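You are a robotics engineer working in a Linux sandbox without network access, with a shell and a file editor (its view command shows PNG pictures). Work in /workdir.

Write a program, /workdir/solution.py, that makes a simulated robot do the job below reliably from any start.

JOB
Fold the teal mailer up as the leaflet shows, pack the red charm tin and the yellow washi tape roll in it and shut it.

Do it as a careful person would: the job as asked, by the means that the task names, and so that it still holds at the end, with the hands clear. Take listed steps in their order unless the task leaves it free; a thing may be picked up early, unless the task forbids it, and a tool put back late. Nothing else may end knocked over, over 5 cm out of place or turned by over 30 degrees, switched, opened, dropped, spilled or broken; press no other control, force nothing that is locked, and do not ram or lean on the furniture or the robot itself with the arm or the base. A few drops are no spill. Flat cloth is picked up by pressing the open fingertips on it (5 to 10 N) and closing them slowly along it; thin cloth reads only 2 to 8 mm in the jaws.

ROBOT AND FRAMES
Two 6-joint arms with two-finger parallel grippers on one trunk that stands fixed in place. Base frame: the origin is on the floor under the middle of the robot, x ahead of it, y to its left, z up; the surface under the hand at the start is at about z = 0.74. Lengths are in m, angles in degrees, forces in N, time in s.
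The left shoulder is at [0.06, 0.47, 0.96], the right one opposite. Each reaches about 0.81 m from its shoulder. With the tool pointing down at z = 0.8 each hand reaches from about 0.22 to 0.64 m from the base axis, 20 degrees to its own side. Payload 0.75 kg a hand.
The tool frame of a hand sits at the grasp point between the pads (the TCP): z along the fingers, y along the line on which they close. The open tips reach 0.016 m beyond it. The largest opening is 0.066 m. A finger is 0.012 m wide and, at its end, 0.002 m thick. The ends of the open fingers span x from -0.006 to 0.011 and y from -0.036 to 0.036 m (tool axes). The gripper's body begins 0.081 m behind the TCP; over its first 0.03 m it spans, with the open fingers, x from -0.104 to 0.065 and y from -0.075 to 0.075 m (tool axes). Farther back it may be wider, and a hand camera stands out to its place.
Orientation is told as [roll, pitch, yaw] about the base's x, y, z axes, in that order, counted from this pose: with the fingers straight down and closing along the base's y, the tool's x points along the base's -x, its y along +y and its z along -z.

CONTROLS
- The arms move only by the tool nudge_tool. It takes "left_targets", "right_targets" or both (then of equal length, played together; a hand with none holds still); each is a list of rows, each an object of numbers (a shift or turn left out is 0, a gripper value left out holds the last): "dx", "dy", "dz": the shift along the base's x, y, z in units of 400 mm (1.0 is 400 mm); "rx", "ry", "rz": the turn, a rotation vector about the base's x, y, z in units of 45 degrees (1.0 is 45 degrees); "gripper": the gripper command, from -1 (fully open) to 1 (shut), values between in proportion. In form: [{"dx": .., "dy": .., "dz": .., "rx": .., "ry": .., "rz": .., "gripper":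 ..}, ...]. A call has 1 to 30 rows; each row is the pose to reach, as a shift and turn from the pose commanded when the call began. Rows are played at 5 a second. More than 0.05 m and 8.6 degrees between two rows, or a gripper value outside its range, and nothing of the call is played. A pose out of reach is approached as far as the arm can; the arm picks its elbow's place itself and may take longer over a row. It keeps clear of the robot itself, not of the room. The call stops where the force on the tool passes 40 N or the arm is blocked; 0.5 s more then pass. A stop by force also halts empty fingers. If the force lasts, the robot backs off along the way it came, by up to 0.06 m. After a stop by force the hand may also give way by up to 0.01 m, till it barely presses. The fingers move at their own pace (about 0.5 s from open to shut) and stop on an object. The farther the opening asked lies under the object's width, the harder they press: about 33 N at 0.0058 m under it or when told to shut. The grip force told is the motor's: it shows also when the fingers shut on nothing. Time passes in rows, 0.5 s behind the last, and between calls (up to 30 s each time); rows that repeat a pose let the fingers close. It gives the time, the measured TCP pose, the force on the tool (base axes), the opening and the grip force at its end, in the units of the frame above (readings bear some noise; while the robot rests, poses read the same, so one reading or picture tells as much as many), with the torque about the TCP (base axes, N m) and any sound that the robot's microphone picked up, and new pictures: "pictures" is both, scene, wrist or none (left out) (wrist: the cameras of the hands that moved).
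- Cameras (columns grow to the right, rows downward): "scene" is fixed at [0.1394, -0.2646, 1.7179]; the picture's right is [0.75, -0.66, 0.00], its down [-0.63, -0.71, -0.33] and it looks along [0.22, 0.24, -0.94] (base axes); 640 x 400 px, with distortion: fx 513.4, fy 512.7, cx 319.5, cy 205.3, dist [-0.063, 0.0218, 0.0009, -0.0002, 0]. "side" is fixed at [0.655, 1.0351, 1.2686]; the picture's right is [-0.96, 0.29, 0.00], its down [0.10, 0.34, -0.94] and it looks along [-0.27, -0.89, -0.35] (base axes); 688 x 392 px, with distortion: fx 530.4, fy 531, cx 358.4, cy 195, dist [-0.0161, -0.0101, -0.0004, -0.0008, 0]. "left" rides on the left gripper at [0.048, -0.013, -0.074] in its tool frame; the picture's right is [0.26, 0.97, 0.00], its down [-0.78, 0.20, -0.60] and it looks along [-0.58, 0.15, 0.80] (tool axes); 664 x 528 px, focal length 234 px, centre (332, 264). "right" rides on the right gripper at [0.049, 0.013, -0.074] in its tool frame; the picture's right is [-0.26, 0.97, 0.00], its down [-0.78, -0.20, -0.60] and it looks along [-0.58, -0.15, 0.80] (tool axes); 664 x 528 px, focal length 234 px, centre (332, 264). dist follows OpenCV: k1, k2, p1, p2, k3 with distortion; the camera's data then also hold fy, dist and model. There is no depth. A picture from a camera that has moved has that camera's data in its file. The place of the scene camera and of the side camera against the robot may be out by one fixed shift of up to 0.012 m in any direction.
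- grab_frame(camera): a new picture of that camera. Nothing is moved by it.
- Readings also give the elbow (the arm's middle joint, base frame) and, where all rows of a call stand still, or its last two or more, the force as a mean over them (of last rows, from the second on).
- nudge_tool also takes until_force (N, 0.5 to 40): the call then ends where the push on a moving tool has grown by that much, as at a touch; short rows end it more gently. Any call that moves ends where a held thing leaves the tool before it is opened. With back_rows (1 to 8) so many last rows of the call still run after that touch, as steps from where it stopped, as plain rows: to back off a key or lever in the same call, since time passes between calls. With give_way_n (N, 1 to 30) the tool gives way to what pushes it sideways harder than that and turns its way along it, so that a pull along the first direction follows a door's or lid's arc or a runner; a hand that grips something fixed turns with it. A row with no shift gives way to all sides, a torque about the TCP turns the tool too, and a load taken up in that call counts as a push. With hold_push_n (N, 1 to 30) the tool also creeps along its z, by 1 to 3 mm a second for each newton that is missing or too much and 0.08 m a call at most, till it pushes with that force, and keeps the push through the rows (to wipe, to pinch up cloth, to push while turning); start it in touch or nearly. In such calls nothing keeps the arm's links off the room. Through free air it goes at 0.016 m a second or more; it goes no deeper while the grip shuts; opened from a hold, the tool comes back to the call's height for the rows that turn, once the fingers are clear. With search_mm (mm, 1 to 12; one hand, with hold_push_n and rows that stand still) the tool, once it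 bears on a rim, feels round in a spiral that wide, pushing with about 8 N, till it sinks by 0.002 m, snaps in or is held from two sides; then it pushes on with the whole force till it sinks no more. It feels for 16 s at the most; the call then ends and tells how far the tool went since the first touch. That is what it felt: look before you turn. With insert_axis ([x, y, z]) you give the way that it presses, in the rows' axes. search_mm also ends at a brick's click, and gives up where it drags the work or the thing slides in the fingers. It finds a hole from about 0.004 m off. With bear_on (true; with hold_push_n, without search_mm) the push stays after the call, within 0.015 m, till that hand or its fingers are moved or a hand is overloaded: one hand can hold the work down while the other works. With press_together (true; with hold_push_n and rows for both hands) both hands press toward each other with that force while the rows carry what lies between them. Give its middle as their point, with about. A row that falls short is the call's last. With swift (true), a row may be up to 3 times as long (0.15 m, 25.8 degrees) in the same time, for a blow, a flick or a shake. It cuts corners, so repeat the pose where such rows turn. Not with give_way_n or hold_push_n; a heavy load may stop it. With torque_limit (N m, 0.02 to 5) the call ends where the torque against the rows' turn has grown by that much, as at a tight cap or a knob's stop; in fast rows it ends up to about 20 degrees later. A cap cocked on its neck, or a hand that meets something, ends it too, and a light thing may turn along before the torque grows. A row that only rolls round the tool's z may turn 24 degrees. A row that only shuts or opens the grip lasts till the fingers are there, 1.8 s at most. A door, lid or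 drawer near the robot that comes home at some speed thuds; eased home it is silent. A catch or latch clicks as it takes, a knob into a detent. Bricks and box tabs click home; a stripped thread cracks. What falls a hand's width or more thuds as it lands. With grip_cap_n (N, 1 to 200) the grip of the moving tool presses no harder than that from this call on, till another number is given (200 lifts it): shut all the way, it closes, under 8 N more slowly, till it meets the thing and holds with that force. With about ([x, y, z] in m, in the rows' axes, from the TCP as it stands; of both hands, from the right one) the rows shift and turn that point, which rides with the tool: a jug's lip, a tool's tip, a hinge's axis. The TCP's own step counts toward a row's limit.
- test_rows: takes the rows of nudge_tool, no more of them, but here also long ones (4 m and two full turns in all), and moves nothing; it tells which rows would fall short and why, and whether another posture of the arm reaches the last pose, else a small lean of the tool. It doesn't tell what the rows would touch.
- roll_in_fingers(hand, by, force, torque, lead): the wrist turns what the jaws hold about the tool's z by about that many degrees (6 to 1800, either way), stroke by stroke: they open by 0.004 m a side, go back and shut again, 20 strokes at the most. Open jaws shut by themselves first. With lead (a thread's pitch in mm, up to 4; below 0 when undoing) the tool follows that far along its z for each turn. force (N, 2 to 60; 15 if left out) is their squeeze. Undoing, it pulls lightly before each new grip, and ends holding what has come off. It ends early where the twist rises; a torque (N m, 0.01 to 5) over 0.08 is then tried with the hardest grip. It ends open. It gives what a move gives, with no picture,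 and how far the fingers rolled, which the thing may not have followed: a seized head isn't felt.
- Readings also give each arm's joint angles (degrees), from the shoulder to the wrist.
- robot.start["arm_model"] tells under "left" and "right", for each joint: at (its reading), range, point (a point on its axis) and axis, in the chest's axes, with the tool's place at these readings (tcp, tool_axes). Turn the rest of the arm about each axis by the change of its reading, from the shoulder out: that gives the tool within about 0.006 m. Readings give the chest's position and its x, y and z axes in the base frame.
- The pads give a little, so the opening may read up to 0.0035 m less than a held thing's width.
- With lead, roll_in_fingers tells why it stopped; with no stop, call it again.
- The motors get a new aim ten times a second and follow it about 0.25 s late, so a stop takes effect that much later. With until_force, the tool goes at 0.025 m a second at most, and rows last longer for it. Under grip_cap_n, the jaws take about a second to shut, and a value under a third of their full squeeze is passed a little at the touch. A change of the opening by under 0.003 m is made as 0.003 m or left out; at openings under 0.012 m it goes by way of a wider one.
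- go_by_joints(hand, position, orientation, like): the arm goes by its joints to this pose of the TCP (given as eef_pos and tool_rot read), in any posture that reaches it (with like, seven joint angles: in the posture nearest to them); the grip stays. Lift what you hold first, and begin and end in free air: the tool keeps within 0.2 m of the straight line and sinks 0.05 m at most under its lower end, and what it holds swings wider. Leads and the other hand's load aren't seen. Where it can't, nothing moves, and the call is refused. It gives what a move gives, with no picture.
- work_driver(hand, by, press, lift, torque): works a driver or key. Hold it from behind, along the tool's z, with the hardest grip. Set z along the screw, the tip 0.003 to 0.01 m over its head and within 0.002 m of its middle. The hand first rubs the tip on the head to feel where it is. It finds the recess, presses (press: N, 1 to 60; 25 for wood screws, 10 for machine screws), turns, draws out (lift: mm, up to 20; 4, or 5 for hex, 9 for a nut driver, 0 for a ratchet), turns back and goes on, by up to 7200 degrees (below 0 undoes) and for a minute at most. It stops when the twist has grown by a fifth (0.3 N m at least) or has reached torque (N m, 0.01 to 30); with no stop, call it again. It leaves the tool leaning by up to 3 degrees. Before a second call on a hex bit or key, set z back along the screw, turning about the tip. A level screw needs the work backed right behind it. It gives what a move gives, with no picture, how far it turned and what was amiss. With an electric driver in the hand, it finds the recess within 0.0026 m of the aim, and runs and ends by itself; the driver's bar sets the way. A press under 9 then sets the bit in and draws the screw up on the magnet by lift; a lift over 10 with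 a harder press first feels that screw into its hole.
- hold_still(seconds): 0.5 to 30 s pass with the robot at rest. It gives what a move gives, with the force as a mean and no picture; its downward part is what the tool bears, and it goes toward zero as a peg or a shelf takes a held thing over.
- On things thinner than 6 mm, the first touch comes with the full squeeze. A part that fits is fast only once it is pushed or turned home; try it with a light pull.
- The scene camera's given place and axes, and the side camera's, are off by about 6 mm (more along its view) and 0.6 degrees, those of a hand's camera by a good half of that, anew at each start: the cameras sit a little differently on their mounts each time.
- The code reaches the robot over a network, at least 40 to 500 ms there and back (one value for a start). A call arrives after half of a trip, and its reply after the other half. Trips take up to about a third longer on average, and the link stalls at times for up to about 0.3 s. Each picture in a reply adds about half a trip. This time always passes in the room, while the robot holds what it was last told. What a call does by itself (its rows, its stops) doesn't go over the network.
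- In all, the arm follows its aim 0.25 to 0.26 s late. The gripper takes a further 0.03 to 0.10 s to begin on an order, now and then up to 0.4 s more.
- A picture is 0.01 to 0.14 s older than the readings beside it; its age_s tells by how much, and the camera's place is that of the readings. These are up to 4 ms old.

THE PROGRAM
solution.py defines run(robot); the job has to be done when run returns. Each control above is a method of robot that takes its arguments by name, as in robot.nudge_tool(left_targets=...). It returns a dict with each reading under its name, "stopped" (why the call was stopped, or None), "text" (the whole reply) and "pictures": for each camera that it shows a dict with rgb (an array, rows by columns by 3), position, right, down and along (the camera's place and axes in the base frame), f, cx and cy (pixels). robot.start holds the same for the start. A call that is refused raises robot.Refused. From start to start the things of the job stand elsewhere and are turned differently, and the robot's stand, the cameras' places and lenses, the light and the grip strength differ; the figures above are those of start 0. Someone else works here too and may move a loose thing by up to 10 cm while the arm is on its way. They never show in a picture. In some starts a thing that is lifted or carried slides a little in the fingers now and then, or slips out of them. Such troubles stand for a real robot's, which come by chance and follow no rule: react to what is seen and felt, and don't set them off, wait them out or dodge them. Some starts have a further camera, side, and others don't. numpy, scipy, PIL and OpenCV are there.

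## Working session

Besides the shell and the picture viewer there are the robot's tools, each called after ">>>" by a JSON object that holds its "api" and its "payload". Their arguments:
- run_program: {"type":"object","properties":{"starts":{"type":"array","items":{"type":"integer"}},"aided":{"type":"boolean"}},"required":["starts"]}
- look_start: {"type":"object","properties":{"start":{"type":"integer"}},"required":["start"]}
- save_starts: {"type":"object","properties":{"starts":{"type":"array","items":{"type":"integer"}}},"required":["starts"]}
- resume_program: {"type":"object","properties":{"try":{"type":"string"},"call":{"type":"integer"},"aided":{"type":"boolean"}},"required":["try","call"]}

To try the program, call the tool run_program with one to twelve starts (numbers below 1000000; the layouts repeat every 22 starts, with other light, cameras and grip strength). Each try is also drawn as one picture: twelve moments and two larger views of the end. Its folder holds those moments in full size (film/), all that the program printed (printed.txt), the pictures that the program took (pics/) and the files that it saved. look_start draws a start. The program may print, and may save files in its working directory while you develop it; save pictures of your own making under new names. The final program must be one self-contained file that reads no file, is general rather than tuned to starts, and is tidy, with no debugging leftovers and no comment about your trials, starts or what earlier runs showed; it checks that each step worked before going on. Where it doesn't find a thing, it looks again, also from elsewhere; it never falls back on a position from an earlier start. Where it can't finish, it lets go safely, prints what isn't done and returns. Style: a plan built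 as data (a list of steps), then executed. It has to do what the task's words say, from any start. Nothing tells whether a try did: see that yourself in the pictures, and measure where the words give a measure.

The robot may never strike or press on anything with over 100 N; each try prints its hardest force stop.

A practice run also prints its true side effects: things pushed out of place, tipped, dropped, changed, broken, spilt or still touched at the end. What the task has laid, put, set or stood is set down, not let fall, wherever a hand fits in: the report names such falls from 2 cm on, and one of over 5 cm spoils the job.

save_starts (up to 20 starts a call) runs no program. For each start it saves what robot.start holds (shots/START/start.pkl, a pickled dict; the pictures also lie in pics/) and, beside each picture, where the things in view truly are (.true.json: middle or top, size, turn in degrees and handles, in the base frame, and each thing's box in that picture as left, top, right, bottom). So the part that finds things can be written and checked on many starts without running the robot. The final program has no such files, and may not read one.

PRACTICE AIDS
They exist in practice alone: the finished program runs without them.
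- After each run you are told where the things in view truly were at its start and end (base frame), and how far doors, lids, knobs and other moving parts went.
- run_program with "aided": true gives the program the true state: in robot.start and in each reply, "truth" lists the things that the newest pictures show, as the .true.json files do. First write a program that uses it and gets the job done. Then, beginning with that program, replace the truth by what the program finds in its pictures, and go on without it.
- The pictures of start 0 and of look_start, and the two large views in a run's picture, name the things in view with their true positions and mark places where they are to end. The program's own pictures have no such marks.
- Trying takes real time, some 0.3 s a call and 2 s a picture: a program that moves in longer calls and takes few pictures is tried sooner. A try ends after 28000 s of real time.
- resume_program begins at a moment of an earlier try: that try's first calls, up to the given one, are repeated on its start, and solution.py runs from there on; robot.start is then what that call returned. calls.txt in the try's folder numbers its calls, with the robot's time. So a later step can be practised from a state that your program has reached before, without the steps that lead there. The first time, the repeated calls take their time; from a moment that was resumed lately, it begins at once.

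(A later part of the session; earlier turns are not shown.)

```bash
cd /workdir; cat src/4_steps.py
```

```text
# ---------------------------------------------------------------- looking about

def upright_pinch(tilt=0):
    """Axes for jaws that close across a side wall, leaning away from the lid."""
    return rot(-Y, np.interp(tilt, [0, 10, 20, 30, 45], [22, 21, 16, 10, 0])) @ tool(90, tilt, np.interp(tilt, [8, 20, 35, 45], [0, 22, 22, 0]))


OVER_BOX = tool(180, 12, 180)


def stand_off(hand, aside=215, height=125):
    hand.jump(hand.fixed(vec(np.clip(hand.rig.world.place[0] - 20, 300, 400), aside, height), tool(90, 25, -90)))
    if hand.width < WIDE - 5:
        hand.grip(WIDE)


def survey(rig, creases=()):
    """Looks with all cameras; where the mailer is not made out, from farther off and doubting every crease."""
    for vantage in ((), (270, 170), (320, 130)):
        for hand in rig.hands.values():
            stand_off(hand, *vantage)
        with suppress(Failed):
            return rig.look("scene", *SIGN, creases=creases)
        creases = CREASES
    raise Failed("the mailer cannot be made out")


def find_blank(rig):
    for hand in rig.hands.values():
        hand.jump(hand.fixed(vec(320, 290, 200), tool(90, 15, -90)))
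    rig.world = World()
    views = rig.shoot("scene", *SIGN)
    rig.world.search(views[0], np.arange(-180, 180, 8))
    rig.world = rig.world.fitted(views[:1]).revised(views)


def calibrate(rig):
    """Views the flat blank from the postures that the hands will work in."""
    for hand in rig.hands.values():
        for at, axes in (((330, 170, 70), tool(90, 42)), ((330, 100, 70), upright_pinch()), ((370, 120, 110), OVER_BOX),
                         ((350, 80, 170), tool(90, 18, -90))):
            hand.jump(hand.fixed(vec(*at), axes))
            rig.look(hand.side, slip=0)
        stand_off(hand)


def withdraw(rig):
    """Lowers what is carried, lets go, and backs both hands out along their fingers."""
    for hand in sorted(rig.hands.values(), key=lambda hand: hand.bearing):
        if hand.carrying:
            with suppress(Failed, rig.robot.Refused):
                hand.shift((8 - hand.aimed().at[2]) * Z, step=5, until_force=10)
        hand.take_stock()
        way = hand.now()
        loose = way.moved(12 * Z) if hand.bearing else way.moved(gap=min(hand.width + 12, WIDE))
        hand.bearing, hand.carrying = 0, False
        if way.at[1] < 200 or way.at[2] < 100:
            clear = loose.backed(70)
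            aside = clear.moved(np.maximum(vec(-np.inf, 210, 120) - clear.at, 0))
            for ways in ([loose, loose, clear], [aside]):
                with suppress(Failed, rig.robot.Refused):
                    hand.go(*ways, step=15)


# ---------------------------------------------------------------- bringing the mailer within reach

def rolled(world, side):
    angles = world.angles
    return angles[f"{side} outer"] > 80 and angles[f"{side} top"] + angles[f"{side} inner"] > 165


def is_latched(side, rig):
    return f"{side} inner" in rig.locked


def drag(rig, station):
    """Slides the open mailer with a fingertip of each hand."""
    world, press = rig.world, 8
    turn, shift = wrap(station[2] - world.place[2]), vec(*(station - world.place)[:2], 0)
    spots = [(-30, 170), (0, 170), (35, 170)]
    if abs(world.angles["back"]) < 8:
        spots += [(0, 120), (35, 120), (85, 115), (180, 108)]

    def along(hand, way, t):
        A = rot(Z, SIGN[hand.side] * turn * t)
        return way.moved(A @ way.at - way.at + hand.frame()[1].T @ shift * t, axes=A @ way.axes)

    def room(hand, way):
        ends = np.array([hand.target(along(hand, way, t)).p for t in (0, 1)])
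        reach = np.linalg.norm((ends - shoulder(hand.side))[:, :2], axis=1)
        return min(*(ends[:, 0] - 260), *(570 - reach), *(reach - 280))

    def pulling(hand, way, t):
        heading = along(hand, way, t + 0.01).at - along(hand, way, t).at
        return along(hand, way, t).moved(force=press * (0.3 * heading / np.linalg.norm(heading) - Z))

    ways = {}
    for side, hand in rig.hands.items():
        axes = rot(Z, -SIGN[side] * np.clip(world.place[2] + turn / 2, -10, 10)) @ tool(90, 5)
        ways[hand] = max((Way(vec(u, v, CARD), axes, 0) for u, v in spots), key=partial(room, hand))
        hand.jump(ways[hand].moved(80 * Z))
    rig.touch(ways)
    shares = np.linspace(0, 1, int(max(np.linalg.norm(shift) / 20, abs(turn) / 8)) + 2)
    rig.move({hand: [hand.aimed().moved(force=-press * Z)] + [pulling(hand, hand.aimed(), t) for t in shares] for hand in ways}, step=12, rest=2)
    rig.move({hand: [hand.aimed().moved(hand.lag() * [-0.8, -0.8, 0], force=hand.frame()[1].T @ hand.load[:3])] for hand in ways}, step=6, rest=2)
    rig.move({hand: [hand.now().moved(force=-2 * Z), hand.now().moved(60 * Z)] for hand in ways}, rest=0)
    world.suppose(station)


def carry(hand, station):
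    """Slides the box by a finished side wall."""
    way = Way(vec(-14, 85, 38), upright_pinch(), 34)
    hand.jump(way.moved((-20, 0, 62)))
    hand.go(way.moved((-13, 0, 42)), way, step=12)
    hand.grip(0)
    hand.rig.world.suppose(station)
    hand.go(way.moved(gap=0), step=12, turn=3)
    hand.grip(30)
    hand.shift((-15, 0, 55), (-30, 90, 75), rest=0)


def bring(rig, station):
    for _ in range(4):
        if (np.abs(rig.world.place - station) < (14, 20, 7)).all():
            return
        finished = [hand for hand in rig.hands.values() if is_latched(hand.side, rig)]
        if finished:
            carry(max(finished, key=lambda hand: SIGN[hand.side] * -rig.world.place[1]), station)
        else:
            drag(rig, station)
        survey(rig)
    raise Failed("the mailer would not slide to where the hands reach it")


# ---------------------------------------------------------------- front and back wall

BACK_HINGE, FRONT_HINGE = vec(56.5, 0, 1.5), vec(-56.5, 0, 1.5)


def spoke(out, angle):
    return out * cos(angle) + Z * sin(angle)


def hold_down(hand, at=(-8, 14), axes=leaning(100, 24, 180), force=11):
    way = Way(vec(*at, CARD), axes, 0)
    hand.jump(way.moved((-15, 170 - at[1], 100)))
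    hand.go(way.moved((-15, 25, 85)), way.moved(30 * Z), rest=0)
    hand.hold(way, force)


def leave(hand):
    hand.release()
    hand.shift((-10, 5, 35), (-25, 20, 70), (-30, 200 - hand.aimed().at[1], 85), rest=0)


def prise(hand, creases, hinge, out, radius, axes, push, lift, goals=(12, 24, 36), fade=0.0, enough=7):
    """Lifts a flat flap by friction: one fingertip pushes on its cut edge and rides up in an arc."""
    rig, finger = hand.rig, WIDE / 2 * np.sign(axes[:, 1] @ out)
    beside = Way(vec(*hinge, 0) + (radius + 9) * out, axes, WIDE, finger)
    hand.jump(beside.moved(45 * Z))
    for _ in range(4):
        rig.look(hand.side, creases=creases)
        if sum(rig.world.angles[name] for name in creases) > enough:
            return
        hand.go(beside.moved(25 * Z), rest=0)
        rig.touch({hand: beside})
        hand.go(beside.moved(-9 * out, force=-push * out - 4 * Z), step=4, rest=2, share=1.12)
        centre, angle = (hand.now(finger).at - radius * out) * [1, 1, 0], 0
        for goal in goals:
            force = min(goal / 18, 1) * lift * spoke(out, goal + 90) - push * (1 - fade * goal) * spoke(out, (angle + goal) / 2)
            hand.go(replace(beside, at=centre + radius * spoke(out, goal), force=force), step=4)
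            arm = hand.now(finger).at - centre
            angle = np.degrees(np.arctan2(arm[2], arm @ out))
        hand.go(replace(beside, at=centre + radius * spoke(out, angle) + 10 * out), beside.moved(8 * out + (goals[-1] + 8) * Z), step=10)
        rig.world.expect({creases[0]: 0.5 * goals[-1]})
    raise Failed(f"the {creases[0]} would not come off the table")


def tip_back_wall(hand):
    """Gets a finger under the back ear and raises the back wall far enough for the ear to be gripped."""
    def under(angle, v=68, **settings):
        turned = min(angle, 90)
        return Way(BACK_HINGE + 42 * spoke(X, angle - 4) + v * Y, tool(90, 48 + turned / 15, -turned), WIDE, WIDE / 2, **settings)

    def flat(*at, **settings):
        return replace(under(0), at=vec(*at), **settings)

    hold_down(hand.other, (-25, 20), leaning(98, 15, -163))
    prise(hand, [f"{hand.side} back ear"], (80, 85), Y, 52, tool(90, 12), 6, 1.7)
    hand.jump(flat(88, 165, 25))
    hand.rig.touch({hand: flat(88, 150, 0)})
    hand.go(flat(88, 150, 5), flat(90, 130, 4), flat(96, 100, 3.5, force=-Y), flat(98, 70, 5, force=Z - 4 * Y), step=8)
    hand.go(*(under(angle, force=spoke(X, angle + 90) * min(1 + angle / 25, 4)) for angle in range(20, 101, 20)), step=8, turn=5)
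    hand.rig.wait(2)
    hand.go(under(72), under(46, 72), under(46, 160).moved(30 * Z), under(46, 200).moved(60 * Z), step=14, rest=0)
    leave(hand.other)


def raise_back_wall(hand):
    """Grips the back ear, carries the mailer forward by it and folds the wall far over, so that it stays up."""
    def pinch(wall, ear, gap=0, strain=0):
        A = rot(-Y, wall) @ rot(X, ear)
        moment = strain * min(0.1 + (wall - 60) * 0.0025, 0.35)
        axes = A @ rot(Z, 43) @ [[0, 0, -1], [1, 0, 0], [0, -1, 0]]
        return Way(BACK_HINGE + 85 * Y + A @ [28, 31, 0], axes, gap, force=-Z * moment / 0.113, moment=-Y * moment)

    world = hand.rig.world
    way = pinch(world.angles["back"] + 4, world.angles[f"{hand.side} back ear"] - 3, 36)
    hand.jump(way.backed(70), flipped=True)
    hand.rig.look(hand.side, slip=2)
    hand.go(way.backed(50), way, step=12)
    hand.grip(0)
    hand.go(pinch(70, 10, strain=1), pinch(72, 10).moved(2 * Z), step=12, turn=5, rest=0)
    world.suppose(WALL_STATION)
    hand.go(pinch(72, 10).moved(2 * Z), pinch(75, 8, strain=1), step=12, turn=5)
    hand.go(*(pinch(*angles, strain=1) for angles in ((95, 0), (120, -10), (135, -18), (151, -25))), turn=5)
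    hand.rig.wait(10)
    hand.go(pinch(135, -18), pinch(115, -5), pinch(92, 8))
    hand.grip(30)
    hand.go(pinch(92, 8, 30).backed(70), rest=0)


def raise_front_wall(hand):
    def behind(radius, angle, rise=0, push=(0, 0, 0)):
        axes = rot(-X, 15) @ tool(180, 22, -90)
        return Way(FRONT_HINGE + radius * spoke(-X, angle) + vec(0, -20, rise), axes, WIDE, -WIDE / 2, push)

    hold_down(hand.other, (5, 68), leaning(86, 38, 22), 12)
    prise(hand, ["front"], (-56.5, -42), -X, 58.5, rot(-X, 18) @ tool(180, 12, -90), 12, 5)
    hand.go(behind(70, 0, 20), behind(68, 0, 4), behind(53, 0, 4, 2 * X), behind(42, 25, 0, 3.6 * X), step=6)
    hand.go(*(behind(42, angle - 3, 0, spoke(-X, angle + 90) * (1.8 + angle / 36)) for angle in (50, 75, 100, 125, 155)), step=8)
    hand.rig.wait(10)
    hand.go(behind(42, 125), behind(42, 100), behind(42, 75), behind(42, 75, 60), step=10, rest=0)
    hand.shift((20, 200, 20), rest=0)
    leave(hand.other)


# ---------------------------------------------------------------- ears and side walls

EAR_FOLDED, WALL_UPRIGHT = 76, 83


def fold_ear(hand, wall):
    """Sweeps an ear far inwards with the shut fingers, low down by its root."""
    def against(lean, ear, height=None, push=0):
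        u, t = (1 if wall == "back" else -1), np.clip(ear / 140, 0, 1)
        height = height or np.interp(ear, [0, 85, 136], [16 + 6 * u, 15.5 + 2.5 * u, 12])
        at = BACK_HINGE + 85 * Y + rot(-Y, lean) @ [height, 40 * cos(ear), 40 * sin(ear)]
        axes = leaning(102 + 14 * t, np.interp(ear, [0, 85, 136], [52, 44, 47]), 3 * t) if u > 0 else leaning(np.interp(ear, [0, 60, 140], [112, 98, 88]), 41, 32 * t)
        return Way(at * [u, 1, 1], axes, 0, force=push * vec(-u * cos(ear), -sin(ear), -0.7 * (ear > 90)))

    lean, start = hand.rig.world.angles[wall], hand.rig.world.angles[f"{hand.side} {wall} ear"] - 35
    way = against(lean, min(start, 30))
    way = way.moved(-12 * X * (wall == "front"))
    hand.jump(way.moved((0, 55, 36)))
    hand.rig.look(hand.side, slip=3)
    hand.go(way.moved((0, 30, 10)), way, step=12, rest=0)
    hand.go(*(against(min(lean + ear / 10, 87), ear, push=0.5 + ear / 79) for ear in (0, 30, 60, 85, 110, 140) if ear > min(start, 30)), step=9)
    hand.rig.wait(4)
    hand.go(against(85, 100, 12), against(85, 60, 16), against(85, 60, 16).moved((0, 45, 36)), step=12, rest=0)
    hand.rig.world.expect({f"{hand.side} {wall} ear": 86})


def fold_ears(hand):
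    hold_down(hand.other)
    for wall in ("back", "front"):
        if hand.rig.world.angles[f"{hand.side} {wall} ear"] < EAR_FOLDED:
            fold_ear(hand, wall)
    hand.shift((0, 40, 50), rest=0)
    leave(hand.other)


def straighten_walls(hand):
    """Nudges the walls upright again; the back one by way of the lid's wing."""
    hold_down(hand.other)
    if hand.rig.world.angles["front"] < WALL_UPRIGHT + 2:
        way = Way(vec(-100, 60, 42), tool(90, 15), 0)
        hand.jump(way.moved((0, 60, 58)))
        hand.go(way.moved(40 * Z), way, way.moved(15 * X), step=14, rest=0)
        hand.go(way.moved(35 * X, force=2.5 * X), step=6, rest=2)
        hand.go(way.moved((15, 5, 3)), way.moved((20, 110, 68)), step=20, rest=0)
    if hand.rig.world.angles["back"] < WALL_UPRIGHT + 2:
        way = Way(vec(112, 110, 120), tool(80, 35, 50), 0)
        hand.jump(way.moved((-7, 65, 5)))
        hand.go(way, way.moved(-72 * X, force=-X), step=12, rest=2)
        hand.go(way.moved(-37 * X), way.moved((-37, 80, 15)), step=20, rest=0)
    leave(hand.other)


def on_side(angle, radius, tilt, gap, finger, push=0, u=-15):
    """A fingertip at the side flap, which turns about the foot of the outer wall."""
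    return Way(vec(u, 88.2, 1.5) + radius * spoke(Y, angle), tool(90, tilt), gap, finger * gap / 2, push * spoke(Y, angle + 90))


def raise_side(hand):
    """Lifts the side flap and folds it past upright, so that it rests high enough for a finger to get behind."""
    hold_down(hand.other)
    prise(hand, [f"{hand.side} inner", f"{hand.side} top"], (-10, 150.5), Y, 61, tool(90, 12), 8, 2.5, (12, 24, 36, 50), 1 / 120, 10)
    hand.go(on_side(10, 140, 42, WIDE, 1), on_side(1.2, 136, 42, WIDE, 1), step=12, rest=0)
    arc = ((1.5, 115, 42, WIDE), (5, 98, 42, WIDE), (15, 86, 42, WIDE), (40, 82, 40, 60), (70, 80, 38, 50), (98, 80, 38, 40))
    hand.go(*(on_side(*point, 1, 1 + point[0] / 100) for point in arc), step=9)
    hand.rig.wait(2)
    hand.go(*(on_side(angle, radius, 42, 50, 1) for angle, radius in ((70, 85), (45, 95), (30, 140))), step=14, rest=0)


def roll_side(hand):
    """One finger rolls the inner wall over and down while the other backs the outer wall."""
    def rolling(bend, along, tilt, u):
        at, axes = vec(u, 82, 60.6) + rot(X, bend) @ [0, 1.5, along], upright_pinch(tilt)
        gap = np.clip((89.7 - at[1]) / axes[1, 1], 0, WIDE)
        hand.go(Way(at, axes, gap, -gap / 2, -2.5 * sin(bend) * Z), step=5, turn=3)
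        if np.abs(hand.lag()).max() > 18:
            raise Failed(f"the {hand.side} inner wall jammed")

    hand.go(on_side(36, 125, 50, WIDE, -1), on_side(42, 95, 50, WIDE, -1), step=14, rest=0)
    hand.go(*(on_side(angle, 80, 50, WIDE, -1, 1 + angle / 100, u) for angle, u in ((55, -17), (80, -20), (105, -24))), step=8)
    for point in ((75, 36, 48, -22), (90, 38, 41, -20), (105, 42, 33, -17), (120, 46, 24, -13)):
        rolling(*point)
    leave(hand.other)
    for point in ((135, 49, 14, -12), (148, 51, 5, -11), (158, 52, 0, -10)):
        rolling(*point)


def latch_side(hand):
    """A low pinch brings the tabs over their slots and, eased and slid down, draws them in; a press on the
    inner edge of the wall's top seats it."""
    rig, side = hand.rig, hand.side
    home = {f"{side} {name}": 90 for name in ("outer", "top", "inner", "front ear", "back ear")}
    for gap in (20, 13, 0, 15):
        hand.go(Way(vec(-10, min(89.7 - gap / 2, 85), 19), upright_pinch(), gap), turn=2, rest=2)
    rig.world.expect(home, 2)
    rig.look(side, slip=10)
    hand.go(Way(vec(-7, 85, 21), upright_pinch()), step=6)
    hand.grip(0)
    rig.look(side, slip=8)
    hand.grip(0, squeeze=9)
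    way = hand.now()
    upright = rot(Y, np.clip(0.7 * (-7 - way.at[0]), 0, 10)) @ way.axes
    hand.go(way.moved(force=-7 * Z), way.moved(-3 * Z, axes=upright, force=-10 * Z), step=3, turn=3, rest=3)
    hand.go(hand.now())
    hand.grip(14)
    hand.go(way.moved(gap=14), way.moved(gap=44), way.moved(gap=44), way.moved(60 * Z))
    rig.look(side, slip=6)
    way = Way(vec(-25, 59, 55), upright_pinch(42), 0)
    hand.go(way.moved((0, 5, 35)), way.moved(8 * Z), rest=0)
    hand.go(way.moved(force=-14 * Z), step=4, rest=3)
    hand.go(way.moved(25 * Z), way.moved((0, 111, 55)), rest=0)
    if "click" in rig.heard:
        rig.locked.update(home)


def fold_side(hand):
    hand.rig.heard = ""
    if rolled(hand.rig.world, hand.side):
        above = Way(vec(-6, 76, 85), upright_pinch(), 40)
        hand.jump(above)
        hand.go(above, above.moved(-66 * Z), step=12)
    else:
        raise_side(hand)
        roll_side(hand)
    latch_side(hand)


# ---------------------------------------------------------------- the tin and the tape roll

Grip = namedtuple("Grip", "offset open width")
LIKE = 0.56
PLACES_IN_BOX = {TIN: vec(4, -22, CARD), TAPE: vec(4, 43, CARD)}
GRIPS = {TIN: Grip(0, WIDE, 48), TAPE: Grip(20, 26, 9)}
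PARKING = vec(370, 355, 5)


def find(rig, thing):
    """Looks for a thing in the last pictures, then from over one part of the table after another."""
    vantages = [(hand, at) for at in ((330, 300, 170), (380, 150, 240), (400, 400, 170), (300, 200, 200)) for hand in rig.hands.values()]
    views = rig.views
    for hand, at in vantages:
        seen = max(rig.world.spot(view, thing) for view in views)
        if seen.likeness > LIKE:
            return seen
        hand.jump(hand.fixed(vec(*at), tool(90, 5, -20)))
        views = rig.shoot("scene", hand.side)
        stand_off(hand)
    raise Failed(f"the {thing.name} is nowhere to be seen")


def grasp(hand, thing, middle, spin):
    """The grip on a thing whose middle is given in the base's mirrored axes."""
    grip, turn = GRIPS[thing], rot(Z, spin)
    return hand.fixed(middle - turn @ Y * grip.offset, turn @ OVER_BOX, gap=grip.open)


def spin_for(hand, thing, seen):
    """The least spin about the vertical that suits the thing and that the wrist's range allows."""
    x, y = (vec(*seen.place, 0) - shoulder(hand.side))[:2] * [1, SIGN[hand.side]]
    least = 16 + np.degrees(np.arctan2(y, x))
    return least + (SIGN[hand.side] * seen.yaw - least) % 180 if any(thing.half) else max(least, 0)


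def check_held(hand, thing):
    hand.carrying = -5 < hand.width - GRIPS[thing].width < 8
    if not hand.carrying:
        raise Failed(f"the {thing.name} is not in the fingers")


def fetch(rig, thing):
    """Hovers over the thing until it is seen to lie where expected, grips it, and takes it, just above
    the table, to the parking place, where the hand has room to turn it square."""
    seen = find(rig, thing)
    for _ in range(5):
        hand = rig.hands["left" if seen.place[1] > 0 else "right"]
        spin = spin_for(hand, thing, seen)
        hand.jump(grasp(hand, thing, hand.mirror @ vec(*seen.place, 65), spin))
        earlier, seen = seen, rig.world.spot(rig.shoot(hand.side)[0], thing)
        if seen.likeness < LIKE:
            stand_off(hand)
            seen = find(rig, thing)
        elif np.linalg.norm(np.subtract(seen.place, earlier.place)) < 12:
            break
    else:
        raise Failed(f"the {thing.name} does not stay where it is seen")
    spin += wrap(2 * SIGN[hand.side] * (seen.yaw - earlier.yaw)) / 2 * any(thing.half)
    middle = hand.mirror @ vec(*seen.place, 5)
    way = grasp(hand, thing, middle, spin)
    hand.go(way.moved(30 * Z), way, step=10, turn=8, rest=2)
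    hand.grip(0)
    check_held(hand, thing)
    route = [grasp(hand, thing, middle + (PARKING - middle) * t, spin + (5 - spin) * t) for t in np.linspace(0, 1, 5)]
    hand.go(*(way.moved(10 * Z, gap=None) for way in route), step=20, turn=7, rest=0)
    check_held(hand, thing)
    return hand


def set_down(hand, thing, way):
    check_held(hand, thing)
    hand.go(way.moved(10 * Z), way.moved(force=-2 * Z), step=10, rest=2)
    hand.grip(hand.width + 10)
    hand.carrying = False


def is_clear(thing, rig):
    return abs(find(rig, thing).place[1]) > 315


def clear_away(thing, rig):
    hand = fetch(rig, thing)
    set_down(hand, thing, hand.aimed().moved(-10 * Z))
    hand.shift(60 * Z, rest=0)


def is_packed(thing, rig):
    origin, R = rig.world.frame()
    return (np.abs(R.T @ (vec(*find(rig, thing).place, TABLE) - origin))[:2] < (35, 60)).all()


def pack(thing, rig):
    hand = fetch(rig, thing)
    rig.look("scene", hand.other.side, slip=2)
    way = Way(hand.mirror @ PLACES_IN_BOX[thing] + vec(0, -GRIPS[thing].offset, 5.5), OVER_BOX)
    beside = replace(way, at=vec(-8, 160, 15))
    hand.go(beside, step=25, rest=0)
    check_held(hand, thing)
    hand.go(beside.moved(62 * Z), way.moved((-8, 0, 69)), way.moved(15 * Z), step=25, rest=0)
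    set_down(hand, thing, way)
    hand.go(way.moved((-5, 0, 30)), way.moved((-18, 0, 85)), way.moved((-30, 170, 95)), step=15, rest=0)


# ---------------------------------------------------------------- the lid

LID_HINGE, LID_LENGTH = vec(56.5, 0, 60.5), 109.8


def lid_angle(world):
    """From upright, 0, to shut, 90."""
    return world.angles["back"] + world.angles["lid"] - 90


def on_lid(lid, along, off=1.5):
    return LID_HINGE + rot(-Y, lid) @ [off, 0, along]


def on_tuck(lid, tuck, along, off=1.5):
    return on_lid(lid, LID_LENGTH, 0) + rot(-Y, lid + tuck) @ [off, 0, along]


def crease_tuck(hand):
    """Pinches the tuck flap from the side and bends it, while the flat wings prop the lid on the walls."""
    def pinch(lid, tuck, gap=0, down=0):
        A = rot(-Y, lid + tuck)
        z, x = -A @ [0, cos(22), sin(22)], -A @ [0, sin(22), -cos(22)]
        return Way(on_tuck(lid, tuck, 27, 0) + 52 * Y, np.c_[x, np.cross(z, x), z], gap, force=-down * Z)

    world = hand.rig.world
    way = pinch(lid_angle(world), world.angles["tuck"], 40)
    hand.jump(way.backed(70))
    hand.rig.look(hand.side, slip=2)
    hand.go(way.backed(50), way, step=12)
    hand.grip(0)
    hand.go(*(pinch(lid, tuck, 0, down) for lid, tuck, down in ((7, 30, 1), (5, 60, 4), (0, 90, 7), (-4, 112, 8)) if tuck > world.angles["tuck"]), turn=5)
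    hand.rig.wait(3)
    hand.go(pinch(0, 90, 0, 3), pinch(2, 66))
    hand.grip(30)
    hand.go(pinch(2, 66, 30).backed(60), pinch(2, 66, 30).moved((-30, 140, 20)), rest=0)


def fold_wing(hand):
    """Sweeps a wing far inwards while the other hand holds the box down by way of the tin."""
    def against(wing, lid=0, out=30, push=0):
        t = np.clip(wing / 148, 0, 1)
        at = LID_HINGE + 2 * X + rot(-Y, lid - 2) @ (vec(0, 77, 27) + rot(Z, wing) @ [3.5, out, 0])
        return Way(at, leaning(54 + 62 * t, 64, 26 + 8 * t), 0, force=-push * vec(cos(wing), sin(wing), 0))

    holder = hand.other
    on_tin = Way(holder.mirror @ (PLACES_IN_BOX[TIN] + vec(-2, 5, TIN.height)), tool(168, 20, 172), 0)
    holder.jump(replace(on_tin, at=vec(-30, 170, 105)))
    holder.go(on_tin.moved((-32, 0, 79)), on_tin.moved((-8, 0, 40)), rest=0)
    holder.hold(on_tin, 13)
    start = min(hand.rig.world.angles[f"{hand.side} wing"] - 25, 40)
    way = against(start, out=32)
    hand.jump(way.moved((15, 70, 15)))
    hand.rig.look(hand.side, slip=3)
    hand.go(way.moved((10, 45, 8)), way, step=12, rest=0)
    arc = ((0, 0), (30, 4), (60, 4), (90, 0), (120, -4), (150, -8))
    hand.go(*(against(wing, lid, push=0.7 + wing / 43) for wing, lid in arc if wing > start), step=8)
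    hand.rig.wait(5)
    hand.go(against(110, -3), against(80), against(55), against(55).moved((-5, 50, 15)), against(55).moved((-20, 90, 60)), step=12, rest=0)
    leave(holder)


def astride(tilt):
    """Axes for jaws that straddle the crease between lid and tuck, leaning towards the robot by `tilt`."""
    return rot(-Y, tilt) @ tool(90, 22, -90)


def shut_lid(hand):
    """One fingertip on the tuck draws the lid down and curls the tuck into the box, which the other hand
    backs from behind; the second finger then presses the lid home."""
    def steering(lid, tuck, tilt, gap=62, along=28):
        at = on_tuck(lid, tuck, along)
        levers = [np.cross(at - hinge, Y)[::2] for hinge in (on_tuck(lid, tuck, 0, 0), LID_HINGE)]
        forward, up = np.linalg.solve(levers, [2.5 * max(tuck - rest, 0), 3.8 * max(lid - start, 0)])
        return Way(at, astride(tilt), gap, -gap / 2, (forward, 0, up))

    def pressing(lid, along, tilt, gap, down):
        return Way(on_lid(lid, along), astride(tilt), gap, gap / 2, -down * Z)

    rig, backer, start, rest = hand.rig, hand.other, lid_angle(hand.rig.world), hand.rig.world.angles["tuck"]
    way = steering(start, rest, -3).moved(force=0 * Z)
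    hand.jump(way.moved((-30, 128, 50)))
    hand.go(way.moved((-10, 10, 35)), way.moved(8 * Z), step=15, rest=0)
    hand.go(*(steering(lid, tuck, tilt) for lid, tuck, tilt in ((10, rest + 6, -3), (25, rest + 12, -3), (40, 76, -4), (52, 78, -6)) if lid > start), step=8)
    behind = Way(vec(59, 0, 50), leaning(62, 43, 120), 0)
    backer.jump(behind.moved((30, 160, 50)))
    backer.go(behind.moved((25, 30, 15)), behind.moved(12 * X), step=20, rest=0)
    backer.go(behind, step=4)
    rig.world.expect({"lid": 50, "tuck": 80}, 5)
    rig.look(hand.side, backer.side, slip=5)
    curling = [steering(*point) for point in ((53, 90, -3, 56), (53, 105, 2, 50), (53, 118, 6, 46))]
    entering = [steering(*point).moved(force=(2, 0, -3.5)) for point in ((62, 116, 9, 46), (70, 113, 15, 46), (76, 112, 13, 46, 20))]
    for way in curling + entering + [pressing(78, 62, 10, 52, 4), pressing(80, 66, 0, 64, 4)]:
        rig.move({hand: [way], backer: [backer.aimed().moved(force=-way.force[0] * X)]}, step=5, turn=4)
    backer.go(behind.moved(12 * X), behind.moved((25, 30, 15)), behind.moved((10, 190, 60)), rest=0)
    hand.go(pressing(84, 72, 0, WIDE, 5), pressing(91, 76, 0, WIDE, 9), step=6, turn=4)
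    rig.wait(8)
    hand.shift(25 * Z, (0, 170, 100), rest=0)
```

```bash
cd /workdir; cat src/5_plan.py; cat src/3_motion.py
```

```text
# ---------------------------------------------------------------- the plan

FLAT_STATION, WALL_STATION, BOX_STATION = vec(297, 5, 0), vec(412, 0, 0), vec(355, 0, 0)
TRIES = 4


@dataclass
class Step:
    """`act` is tried until `done` holds, with the mailer at `station`; `folds` are the crease angles it should leave."""
    name: str
    act: Callable
    done: Callable
    station: np.ndarray = None
    folds: dict = field(default_factory=dict)


def by(side, action):
    return lambda rig: action(rig.hands[side])


def at_least(angle, *creases):
    return lambda rig: all(rig.world.angles[name] >= angle for name in creases)


def blank_found(rig):
    return bool(rig.views) and rig.world.agreement(rig.views) > 0.55


PLAN = [
    Step("find the mailer", find_blank, blank_found),
    Step("calibrate the hands", calibrate, lambda rig: blank_found(rig) and rig.world.calibrated),
    *(Step(f"move the {thing.name} out of the way", partial(clear_away, thing), partial(is_clear, thing)) for thing in (TIN, TAPE)),
    Step("tip the back wall up", by("right", tip_back_wall), at_least(30, "back"), FLAT_STATION, {"back": 44, "right back ear": 15}),
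    Step("raise the back wall", by("right", raise_back_wall), at_least(78, "back"), None, {"back": 84, "right back ear": 5}),
    Step("raise the front wall", by("right", raise_front_wall), at_least(78, "front"), WALL_STATION,
         {"front": 85, "left front ear": -10, "right front ear": -10}),
    *(Step(f"fold the {side} ears in", by(side, fold_ears), at_least(EAR_FOLDED, f"{side} front ear", f"{side} back ear"), WALL_STATION,
           {f"{side} front ear": 84, f"{side} back ear": 84, "front": 80, "back": 80}) for side in ("right", "left")),
    Step("straighten the walls", by("left", straighten_walls), at_least(WALL_UPRIGHT, "front", "back"), WALL_STATION, {"front": 87, "back": 86}),
    *(Step(f"roll the {side} side wall in", by(side, fold_side), partial(is_latched, side), WALL_STATION,
           {f"{side} outer": 90, f"{side} top": 90, f"{side} inner": 90}) for side in SIGN),
    *(Step(f"pack the {thing.name}", partial(pack, thing), partial(is_packed, thing), BOX_STATION) for thing in (TIN, TAPE)),
    Step("crease the tuck flap", by("left", crease_tuck), at_least(45, "tuck"), BOX_STATION, {"tuck": 60}),
    *(Step(f"fold the {side} wing in", by(side, fold_wing), at_least(80, f"{side} wing"), BOX_STATION, {f"{side} wing": 87}) for side in SIGN),
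    Step("shut the lid", by("right", shut_lid), lambda rig: lid_angle(rig.world) > 84, BOX_STATION, {"lid": 90, "tuck": 90}),
]


def carry_out(rig, step):
    for attempt in range(TRIES + 1):
        try:
            if attempt:
                survey(rig, list(step.folds))
            if step.done(rig):
                return True
            if attempt == TRIES:
                break
            if step.station is not None:
                bring(rig, step.station)
            step.act(rig)
            rig.world.expect(step.folds)
        except (Failed, rig.robot.Refused) as trouble:
            print(f"{step.name}: {trouble}")
            withdraw(rig)
    return False


def run(robot):
    rig = Rig(robot)
    for number, step in enumerate(PLAN):
        if not carry_out(rig, step):
            withdraw(rig)
            print("Not done:", "; ".join(step.name for step in PLAN[number:]))
            return
    print("The mailer is folded, packed and shut.")


# ---------------------------------------------------------------- moving the hands

@dataclass
class Way:
    """A waypoint in the mailer's frame, written for the left hand and mirrored for the right.

    It leads the point between the fingertips, or the point `finger` mm from there along the jaws.
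    `gap` is the opening; `force` and `moment` are what the hand is meant to exert there.
    """
    at: np.ndarray
    axes: np.ndarray
    gap: float = None
    finger: float = 0
    force: np.ndarray = (0, 0, 0)
    moment: np.ndarray = (0, 0, 0)

    def moved(self, shift=0, **changes):
        return replace(self, at=np.add(self.at, shift), **changes)

    def backed(self, distance, **changes):
        return self.moved(-distance * self.axes[:, 2], **changes)


Target = namedtuple("Target", "p R load gap")


class Hand:
    """One arm. Its commands make up for sag, joint friction, the expected load and the reading errors."""

    def __init__(self, rig, side):
        self.rig, self.side, self.mirror = rig, side, np.diag([1.0, SIGN[side], 1.0])
        self.rise, self.bearing, self.carrying = 0, 0, False
        self.take_stock()

    @property
    def other(self):
        return self.rig.hands["right" if self.side == "left" else "left"]

    @property
    def joints(self):
        return joints_read(self.rig.reply, self.side)

    @property
    def errors(self):
        return self.rig.world.joint_errors(self.side)

    @property
    def width(self):
        return self.rig.reply[f"{self.side}_width"] * 1000

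    def take_stock(self):
        self.aim, self.drift, self.load = self.joints, np.zeros(6), np.r_[np.zeros(6), FINGERTIP]
        self.command = forward(self.side, self.aim - slack(self.side, self.aim)[0])

    def frame(self):
        origin, R = self.rig.world.frame()
        return origin + Z * self.rise, R @ self.mirror

    def local(self, p, R, finger=0):
        """A pose of the tool in the base frame as a waypoint."""
        (origin, A), R = self.frame(), R @ self.mirror
        return Way(A.T @ (p + R @ (FINGERTIP + finger * Y) - origin), A.T @ R, finger=finger)

    def fixed(self, at, axes, **settings):
        """The waypoint for a fingertip's place on the table, given in the base's (mirrored) axes."""
        R = self.mirror @ axes @ self.mirror
        return self.local(self.mirror @ at + Z * TABLE - R @ FINGERTIP, R).moved(**settings)

    def now(self, finger=0):
        return self.local(*forward(self.side, self.joints + self.errors), finger)

    def aimed(self, finger=0):
        return self.local(*forward(self.side, self.aim + self.errors), finger)

    def lag(self):
        return self.now().at - self.aimed().at

    def target(self, way):
        origin, A = self.frame()
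        R, lever = A @ way.axes @ self.mirror, self.mirror @ (FINGERTIP + way.finger * Y)
        load = np.r_[A @ way.force, SIGN[self.side] * A @ way.moment, lever]
        return Target(origin + A @ way.at - R @ lever, R, load, way.gap)

    def staying(self):
        return Target(*forward(self.side, self.aim + self.errors), self.load, None)

    def rows(self, targets):
        (p_start, R_start), rows = self.command, []
        for p, R, load, gap in targets:
            q = inverse(self.side, p, R, self.aim + self.errors) - self.errors
            bend, (sag, band) = bending(self.side, q, load), slack(self.side, q)
            stride = q - self.aim + 0.2 * (bend - bending(self.side, self.aim, self.load))
            self.aim, self.load, self.drift = q, load, np.clip(self.drift + stride / 0.12, -1, 1)
            self.command = forward(self.side, q - sag + band * self.drift + bend)
            values = np.r_[(self.command[0] - p_start) / 400, turn_between(R_start, self.command[1]) / 45]
            rows.append(dict(zip(("dx", "dy", "dz", "rx", "ry", "rz"), values.tolist())))
            if gap is not None:
                rows[-1]["gripper"] = float(1 - 2 * np.clip(gap / WIDE, 0, 1))
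        return rows

    def swing(self, q):
        sag, band = slack(self.side, q)
        drift = np.clip((q - self.joints) / 0.5, -1, 1)
        p, R = forward(self.side, q - sag + band * drift)
        orientation = Rotation.from_matrix(R @ DOWN).as_euler("xyz", degrees=True)
        self.rig.call("go_by_joints", hand=self.side, position=(p / 1000).tolist(), orientation=orientation.tolist(),
                      like=np.insert(q, 2, 0).tolist())
        self.aim, self.drift, self.load, self.command = q, drift, np.r_[np.zeros(6), FINGERTIP], (p, R)
        if np.abs(self.joints - q).max() > 4:
            self.take_stock()
            raise Failed(f"the {self.side} arm did not take up its posture")

    def jump(self, way, flipped=False):
        """Goes through free air by the joints. The wrist is flipped high up and off to the side."""
        self.rise = 0
        p, R = self.target(way)[:2]
        q = postures(self.side, p, R)[flipped] - self.errors
        if q[4] * self.aim[4] < 0:
            high = postures(self.side, self.mirror @ vec(320, 380, 925), DOWN)[0]
            for wrist in (self.aim, q):
                self.swing(np.r_[high[:3], wrist[3], np.clip(wrist[4], -25, 25), wrist[5]])
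        if np.abs(q - self.aim).max() > 0.5:
            self.swing(q)

    def go(self, *ways, **pace):
        self.rig.move({self: ways}, **pace)

    def shift(self, *shifts, **pace):
        self.go(*(self.aimed().moved(shift) for shift in shifts), **pace)

    def grip(self, gap, squeeze=200):
        self.go(self.aimed().moved(gap=gap), rest=2, grip_cap_n=squeeze)

    def hold(self, way, force=11):
        """Presses on the mailer and, from then on, leans against what the other hand exerts."""
        self.rig.touch({self: way})
        self.bearing = force

    def bracing(self, against, share):
        return self.staying()._replace(load=np.r_[-share * against.load[:2], -self.bearing, 0, 0, 0, FINGERTIP])

    def release(self):
        self.bearing, way = 0, self.aimed()
        self.go(way.moved(force=-3 * Z), way.moved(12 * Z), step=8, rest=0)


class Rig:
    """The robot together with what it knows."""

    def __init__(self, robot):
        self.robot, self.reply, self.world = robot, robot.start, World()
        self.hands = {side: Hand(self, side) for side in SIGN}
        self.heard, self.views, self.locked = "", [], {}

    def call(self, control, **arguments):
        reply = getattr(self.robot, control)(**arguments)
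        self.reply = {**self.reply, "stopped": None, **reply}
        self.heard += " ".join(re.findall(r"heard.*", reply["text"]))
        return self.reply

    def wait(self, seconds):
        self.call("hold_still", seconds=seconds)

    def move(self, routes, step=25, turn=6, rest=1, share=0.8, **options):
        """Leads hands through their waypoints, at most `step` mm and `turn` degrees to a row."""
        targets = {hand: [hand.target(way) for way in ways] for hand, ways in routes.items()}
        first = next(iter(routes))
        if first.other.bearing and first.other not in routes:
            targets[first.other] = [first.other.bracing(target, share) for target in targets[first]]
        paths, starts = {hand: [] for hand in targets}, [hand.staying() for hand in targets]
        for ends in zip(*targets.values()):
            count = int(np.ceil(max(max(np.linalg.norm(b.p - a.p) / step, np.linalg.norm(turn_between(a.R, b.R)) / turn,
                                        np.linalg.norm((b.load - a.load)[:3] * [1, 1, 0.5]) / 3, 0.5) for a, b in zip(starts, ends))))
            for path, a, b in zip(paths.values(), starts, ends):
                lever, swing = b.load[6:], turn_between(a.R, b.R)
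                for t in np.arange(1, count + 1) / count:
                    R, point = rot(swing, t) @ a.R, (1 - t) * (a.p + a.R @ lever) + t * (b.p + b.R @ lever)
                    path.append(Target(point - R @ lever, R, np.r_[((1 - t) * a.load + t * b.load)[:6], lever], b.gap))
            starts = ends
        self.play({hand: path + path[-1:] * rest for hand, path in paths.items()}, options)

    def play(self, paths, options):
        while any(paths.values()):
            rows = {f"{hand.side}_targets": hand.rows(path[:30]) for hand, path in paths.items()}
            reply, played = self.call("nudge_tool", **rows, **options), 30
            trouble = re.search(r".*out of reach.*", reply["text"])
            if reply["stopped"] or trouble:
                for hand in self.hands.values():
                    hand.take_stock()
                let_go = re.search(r"row (\d+).*left the tool", reply["stopped"] or "")
                if not let_go:
                    raise Failed(reply["stopped"] or trouble[0])
                played = max(int(let_go[1]) - 1, 1)
            paths = {hand: path[played:] for hand, path in paths.items()}

    def touch(self, ways):
        """Sets fingertips down on their waypoints and learns at what height they bear."""
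        self.move({hand: [way.moved(10 * Z)] for hand, way in ways.items()}, step=15, rest=0)
        self.move({hand: [way.moved(-Z, force=-5 * Z)] for hand, way in ways.items()}, step=4)
        for hand, way in ways.items():
            miss = hand.now(way.finger).at - way.at
            if np.abs(miss).max() > 12:
                raise Failed(f"the {hand.side} hand did not come down where it should")
            p, R = hand.target(way.moved(miss))[:2]
            hand.aim, hand.rise = inverse(hand.side, p, R, hand.aim) - hand.errors, hand.rise + miss[2]

    def shoot(self, *cameras):
        self.views = [View(name, self.call("grab_frame", camera=name)) for name in cameras]
        for view in self.views:
            self.world.mask_robot(view)
        return self.views

    def look(self, *cameras, creases=(), slip=4):
        """Brings the mailer's place and creases up to date; `creases` are those that were worked on."""
        self.world.loosen(slip, slip / 2.5)
        self.world.doubt = {name: min(np.hypot(doubt, 10 if name in creases else slip / 2), 12) for name, doubt in self.world.doubt.items()}
        self.world.expect(self.locked, 0.5)
        world = self.world.revised(self.shoot(*cameras), [name for name in creases if name not in self.locked])
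        found, seen = world.support(self.views)
        if found < 0.42 * seen:
            raise Failed("the mailer is not seen where it should be")
        self.world = world
```

```bash
cd /workdir; cat src/1_model.py
```

```text
"""Folds a die-cut mailer, packs a tin and a tape roll in it and shuts it.

Lengths are in mm, angles in degrees, forces in N, moments in N m. The mailer's frame lies on the
table under the middle of its floor: u towards the lid, v to the left, z up.
"""
import re
from collections import namedtuple
from contextlib import suppress
from copy import deepcopy
from dataclasses import dataclass, field, replace
from functools import cached_property, partial
from typing import Callable

import cv2
import numpy as np
from scipy.linalg import block_diag
from scipy.ndimage import gaussian_filter1d
from scipy.spatial import ConvexHull
from scipy.spatial.transform import Rotation

# ---------------------------------------------------------------- geometry

X, Y, Z = np.eye(3)
DOWN = np.diag([-1.0, 1.0, -1.0])
TABLE = 740.0


class Failed(Exception):
    """A step did not go as planned."""


def vec(*values):
    return np.array(values, float)


def cos(angle):
    return np.cos(np.radians(angle))


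def sin(angle):
    return np.sin(np.radians(angle))


def wrap(angle):
    return (angle + 180) % 360 - 180


def rot(axis, angle=1.0):
    return cv2.Rodrigues(np.asarray(axis, float) * np.radians(angle))[0]


def turn_between(start, end):
    return Rotation.from_matrix(end @ start.T).as_rotvec(degrees=True)


def tool(towards, tilt, spin=0):
    """Axes of a hand that is spun about the vertical and then leans towards an azimuth."""
    return rot(rot(Z, towards) @ Y, tilt) @ rot(Z, spin) @ DOWN


def leaning(towards, tilt, spin=0):
    """Like tool, with the spin counted from where the jaws close in the plane of the lean."""
    return tool(towards, tilt, towards - 90 + spin)


# ---------------------------------------------------------------- the arms

SIGN = {"left": 1, "right": -1}
UPPER_ARM, FOREARM, WRIST, ELBOW_RISE = 305.9, 300.3, 199.7, 11.31
FINGERTIP = vec(2, 0, 16)
WIDE = 66.0
STIFFNESS = vec(78, 180, 300, 50, 80, 15)


def shoulder(side):
    return vec(60, 470 * SIGN[side], 960)


def chain(side, q):
    """The joints' axes, a point on each, and the tool's place and axes."""
    s, root = -SIGN[side], shoulder(side)
    waist = rot(Z, s * q[0])
    elbow = root + waist @ rot(Y, q[1] + ELBOW_RISE) @ Z * UPPER_ARM
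    forearm = waist @ rot(Y, q[1] + q[2])
    wrist = elbow + forearm[:, 2] * FOREARM
    rolled = forearm @ rot(Z, s * q[3])
    bent = rolled @ rot(Y, q[4])
    axes = np.array([s * Z, waist[:, 1], waist[:, 1], s * forearm[:, 2], rolled[:, 1], s * bent[:, 2]])
    points = np.array([root, root, elbow, wrist, wrist, wrist])
    return axes, points, wrist + WRIST * bent[:, 2], bent @ rot(Z, s * q[5])


def forward(side, q):
    return chain(side, q)[2:]


def postures(side, p, R):
    """The two sets of joint angles, wrist plain and flipped, that reach a pose."""
    s, w = -SIGN[side], p - WRIST * R[:, 2] - shoulder(side)
    d = min(np.linalg.norm(w), UPPER_ARM + FOREARM - 1e-3)
    heading, slope = np.degrees([np.arctan2(w[1], w[0]), np.arctan2(np.hypot(w[0], w[1]), w[2])])
    upper = slope - np.degrees(np.arccos((UPPER_ARM**2 + d**2 - FOREARM**2) / (2 * UPPER_ARM * d)))
    lower = slope + np.degrees(np.arccos((FOREARM**2 + d**2 - UPPER_ARM**2) / (2 * FOREARM * d)))
    hand = (rot(Z, heading) @ rot(Y, lower)).T @ R
    roll, bend, twist = Rotation.from_matrix(hand).as_euler("ZYZ", degrees=True)
    q = vec(s * heading, upper - ELBOW_RISE, lower - upper + ELBOW_RISE, s * roll, bend, s * twist)
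    return q, wrap(q * [1, 1, 1, 1, -1, 1] + [0, 0, 0, 180, 0, 180])


def inverse(side, p, R, near):
    return min((near + wrap(q - near) for q in postures(side, p, R)), key=lambda q: np.abs(q - near).sum())


def slack(side, q):
    """How far each joint sags under the arm's weight, and its dead band."""
    axes, points, _, R = chain(side, q)

    def lever(arm):
        return (np.cross(arm / 1000, -Z) * axes).sum(1)

    sag = (lever(points[2] - points) * [0, 2.09, 0, 0, 0, 0] + lever(points[3] - points) * [0, 1.48, 1.59, 0, 0, 0]
           + lever(R[:, 2] * 100) * [0, 2.1, 1.26, 5.07, 2.44, 0])
    return sag, vec(0.14, 0.28 + 0.45 * sag[1], 0.37, 0.19, 0.22, 0.15)


def bending(side, q, load):
    """How far the soft joints give under a load: force, moment and its point in the tool's frame."""
    axes, points, p, R = chain(side, q)
    torques = np.cross(axes, (p + R @ load[6:] - points) / 1000) @ load[:3] + axes @ load[3:6]
    return np.degrees(torques / STIFFNESS)


def cuboid(xs, ys, zs):
    return np.array([(x, y, z) for x in xs for y in ys for z in zs], float)


TRUNK = cuboid((0, 183), (-600, 600), (780, 833))


def bodies(side, q, width):
    """Corners of convex bodies that enclose the two fingers, the gripper and the arm."""
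    _, points, p, R = chain(side, q)
    a = width / 2
    fingers = [np.vstack([cuboid((-3, 7), (s * a, s * (a + 2)), (16,)),
                          cuboid((-28, 23), (s * (a + 4), s * (a + 31)), (-45, -60))]) for s in (1, -1)]
    gripper = [cuboid((-34, 24), (-75, 75), (-100, -60)), cuboid((-30, 30), (-30, 30), (-215, -81)),
               cuboid((-108, -30), (-25, 25), (-148, -98)), cuboid((25, 68), (-28, 28), (-95, -62))]
    joint = 50 * np.vstack([np.eye(3), -np.eye(3)])
    return [part @ R.T + p for part in fingers + gripper] + [np.vstack([joint + points[k], joint + points[k + 1]]) for k in (1, 2)]


# ---------------------------------------------------------------- the mailer

@dataclass
class Panel:
    parent: str
    pivot: tuple
    axis: np.ndarray
    corners: list
    creased: tuple


def die_cut():
    """The flat blank. A panel's `creased` numbers the sides that are creases, not cuts."""
    def mirrored(half):
        return half + [(u, -v) for u, v in half[::-1]]

    panels = {
        "floor": Panel(None, None, None, mirrored([(-56.5, 88.2), (56.5, 88.2)]), (0, 1, 2, 3)),
        "front": Panel("floor", (-56.5, 0), Y, mirrored([(-56.5, 85), (-115, 85)]), (0, 2, 3)),
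        "back": Panel("floor", (56.5, 0), -Y, mirrored([(56.5, 85), (115.5, 85)]), (0, 1, 2, 3)),
        "lid": Panel("back", (115.5, 0), -Y, mirrored([(115.5, 77), (225.3, 77)]), (0, 1, 2, 3)),
        "tuck": Panel("lid", (225.3, 0), -Y, mirrored([(225.3, 73), (261, 72.5), (271, 66.8), (276, 59), (277.8, 52)]), (9,)),
    }
    ear = [(59.1, 85), (59.1, 134), (63, 137.3), (96.7, 137.3), (110.2, 113.6), (112.7, 85)]
    wing = [(117, 77), (118, 87), (125, 99.5), (141, 114.8), (167, 128.6), (199, 128), (217.6, 77)]
    for side, s in SIGN.items():
        for name, parent, corners, creased in (
                ("front ear", "front", [(-u, v) for u, v in ear], (5,)),
                ("back ear", "back", ear, (5,)),
                ("outer", "floor", [(-57.2, 88.2), (57.2, 88.2), (57.2, 147.3), (-57.2, 147.3)], (0, 2)),
                ("top", f"{side} outer", [(-53.2, 147.3), (53.2, 147.3), (53.2, 154.1), (-53.2, 154.1)], (0, 2)),
                ("inner", f"{side} top", [(-53, 154.1), (53, 154.1), (50.7, 211.5), (-50.7, 211.5)], (0,)),
                ("wing", "lid", wing, (6,))):
            panels[f"{side} {name}"] = Panel(parent, (0, s * corners[0][1]), s * X, [(u, s * v) for u, v in corners], creased)
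    return panels


PANELS = die_cut()
NAMES = list(PANELS)
CREASES = NAMES[1:]
CARD = 3.0


def fold(angles):
    """Each panel's turn and shift from its place in the flat blank."""
    frames = {"floor": (np.eye(3), np.zeros(3))}
    for name in CREASES:
        panel = PANELS[name]
        (R, t), turn, pivot = frames[panel.parent], rot(panel.axis, angles[name]), vec(*panel.pivot, CARD / 2)
        frames[name] = R @ turn, R @ (pivot - turn @ pivot) + t
    return frames


def carried_by(name):
    return [name] + [n for child in CREASES if PANELS[child].parent == name for n in carried_by(child)]


def outline_points(spacing=3.5):
    """Points along the panels' sides and the floor's slots: place, outward direction, panel, on a crease."""
    rows = []
    for k, (name, panel) in enumerate(PANELS.items()):
        corners = np.array(panel.corners)
        for i, (a, b) in enumerate(zip(corners, np.roll(corners, -1, 0))):
            length = np.linalg.norm(b - a)
            out = vec(b[1] - a[1], a[0] - b[0]) / length
            out *= np.sign(out @ (a - corners.mean(0)))
            count = max(int(length / spacing), 1)
            for p in a + (b - a) * (np.arange(count)[:, None] + 0.5) / count:
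                in_thumb_notch = name == "front" and i == 1 and abs(p[1]) < 13
                if not in_thumb_notch:
                    rows.append(([*p, CARD / 2], [*out, 0], k, i in panel.creased))
    slot = [((u, v), (0, out)) for u in np.arange(21, 40, spacing) for v, out in ((80.9, 1), (85, -1))]
    slot += [((18.1, 83), (1, 0)), ((40.7, 83), (-1, 0))]
    for flip in ((1, 1), (1, -1), (-1, 1), (-1, -1)):
        rows += [([*np.multiply(p, flip), CARD / 2], [*np.multiply(out, flip), 0], 0, False) for p, out in slot]
    return [np.array(column) for column in zip(*rows)]


EDGE_POINT, EDGE_OUT, EDGE_PANEL, EDGE_CREASED = outline_points()
EDGE_MOVED = {name: np.isin(EDGE_PANEL, [NAMES.index(n) for n in carried_by(name)]) for name in CREASES}
SLABS = [np.unique(ConvexHull([(u, v, z) for u, v in panel.corners for z in (0.2, CARD - 0.2)]).equations.round(5), axis=0)
         for panel in PANELS.values()]


def first_hit(frames, eye, points, own=-1):
    """For each ray from the eye to a point, the share of the way at which it enters a panel."""
    first = np.full(len(points), np.inf)
    for k, (faces, (R, t)) in enumerate(zip(SLABS, frames.values())):
        normals = faces[:, :3] @ R.T
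        rate = normals @ (points - eye).T + 1e-9
        share = -(normals @ (eye - t) + faces[:, 3])[:, None] / rate
        enters, leaves = np.where(rate < 0, share, 0).max(0), np.where(rate > 0, share, np.inf).min(0)
        first = np.where((enters < leaves) & (own != k), np.minimum(first, enters), first)
    return first


# ---------------------------------------------------------------- the things to pack

@dataclass(frozen=True)
class Thing:
    """Its top face is a rounded rectangle with a coloured rim; `colour` weighs red, green and blue."""
    name: str
    half: tuple
    rounding: float
    rim: float
    height: float
    colour: tuple


TIN = Thing("red charm tin", (35, 23), 1, 4, 18, (1, -1, 0))
TAPE = Thing("yellow washi tape roll", (0, 0), 24.5, 8.5, 16, (0, 1, -1))
```

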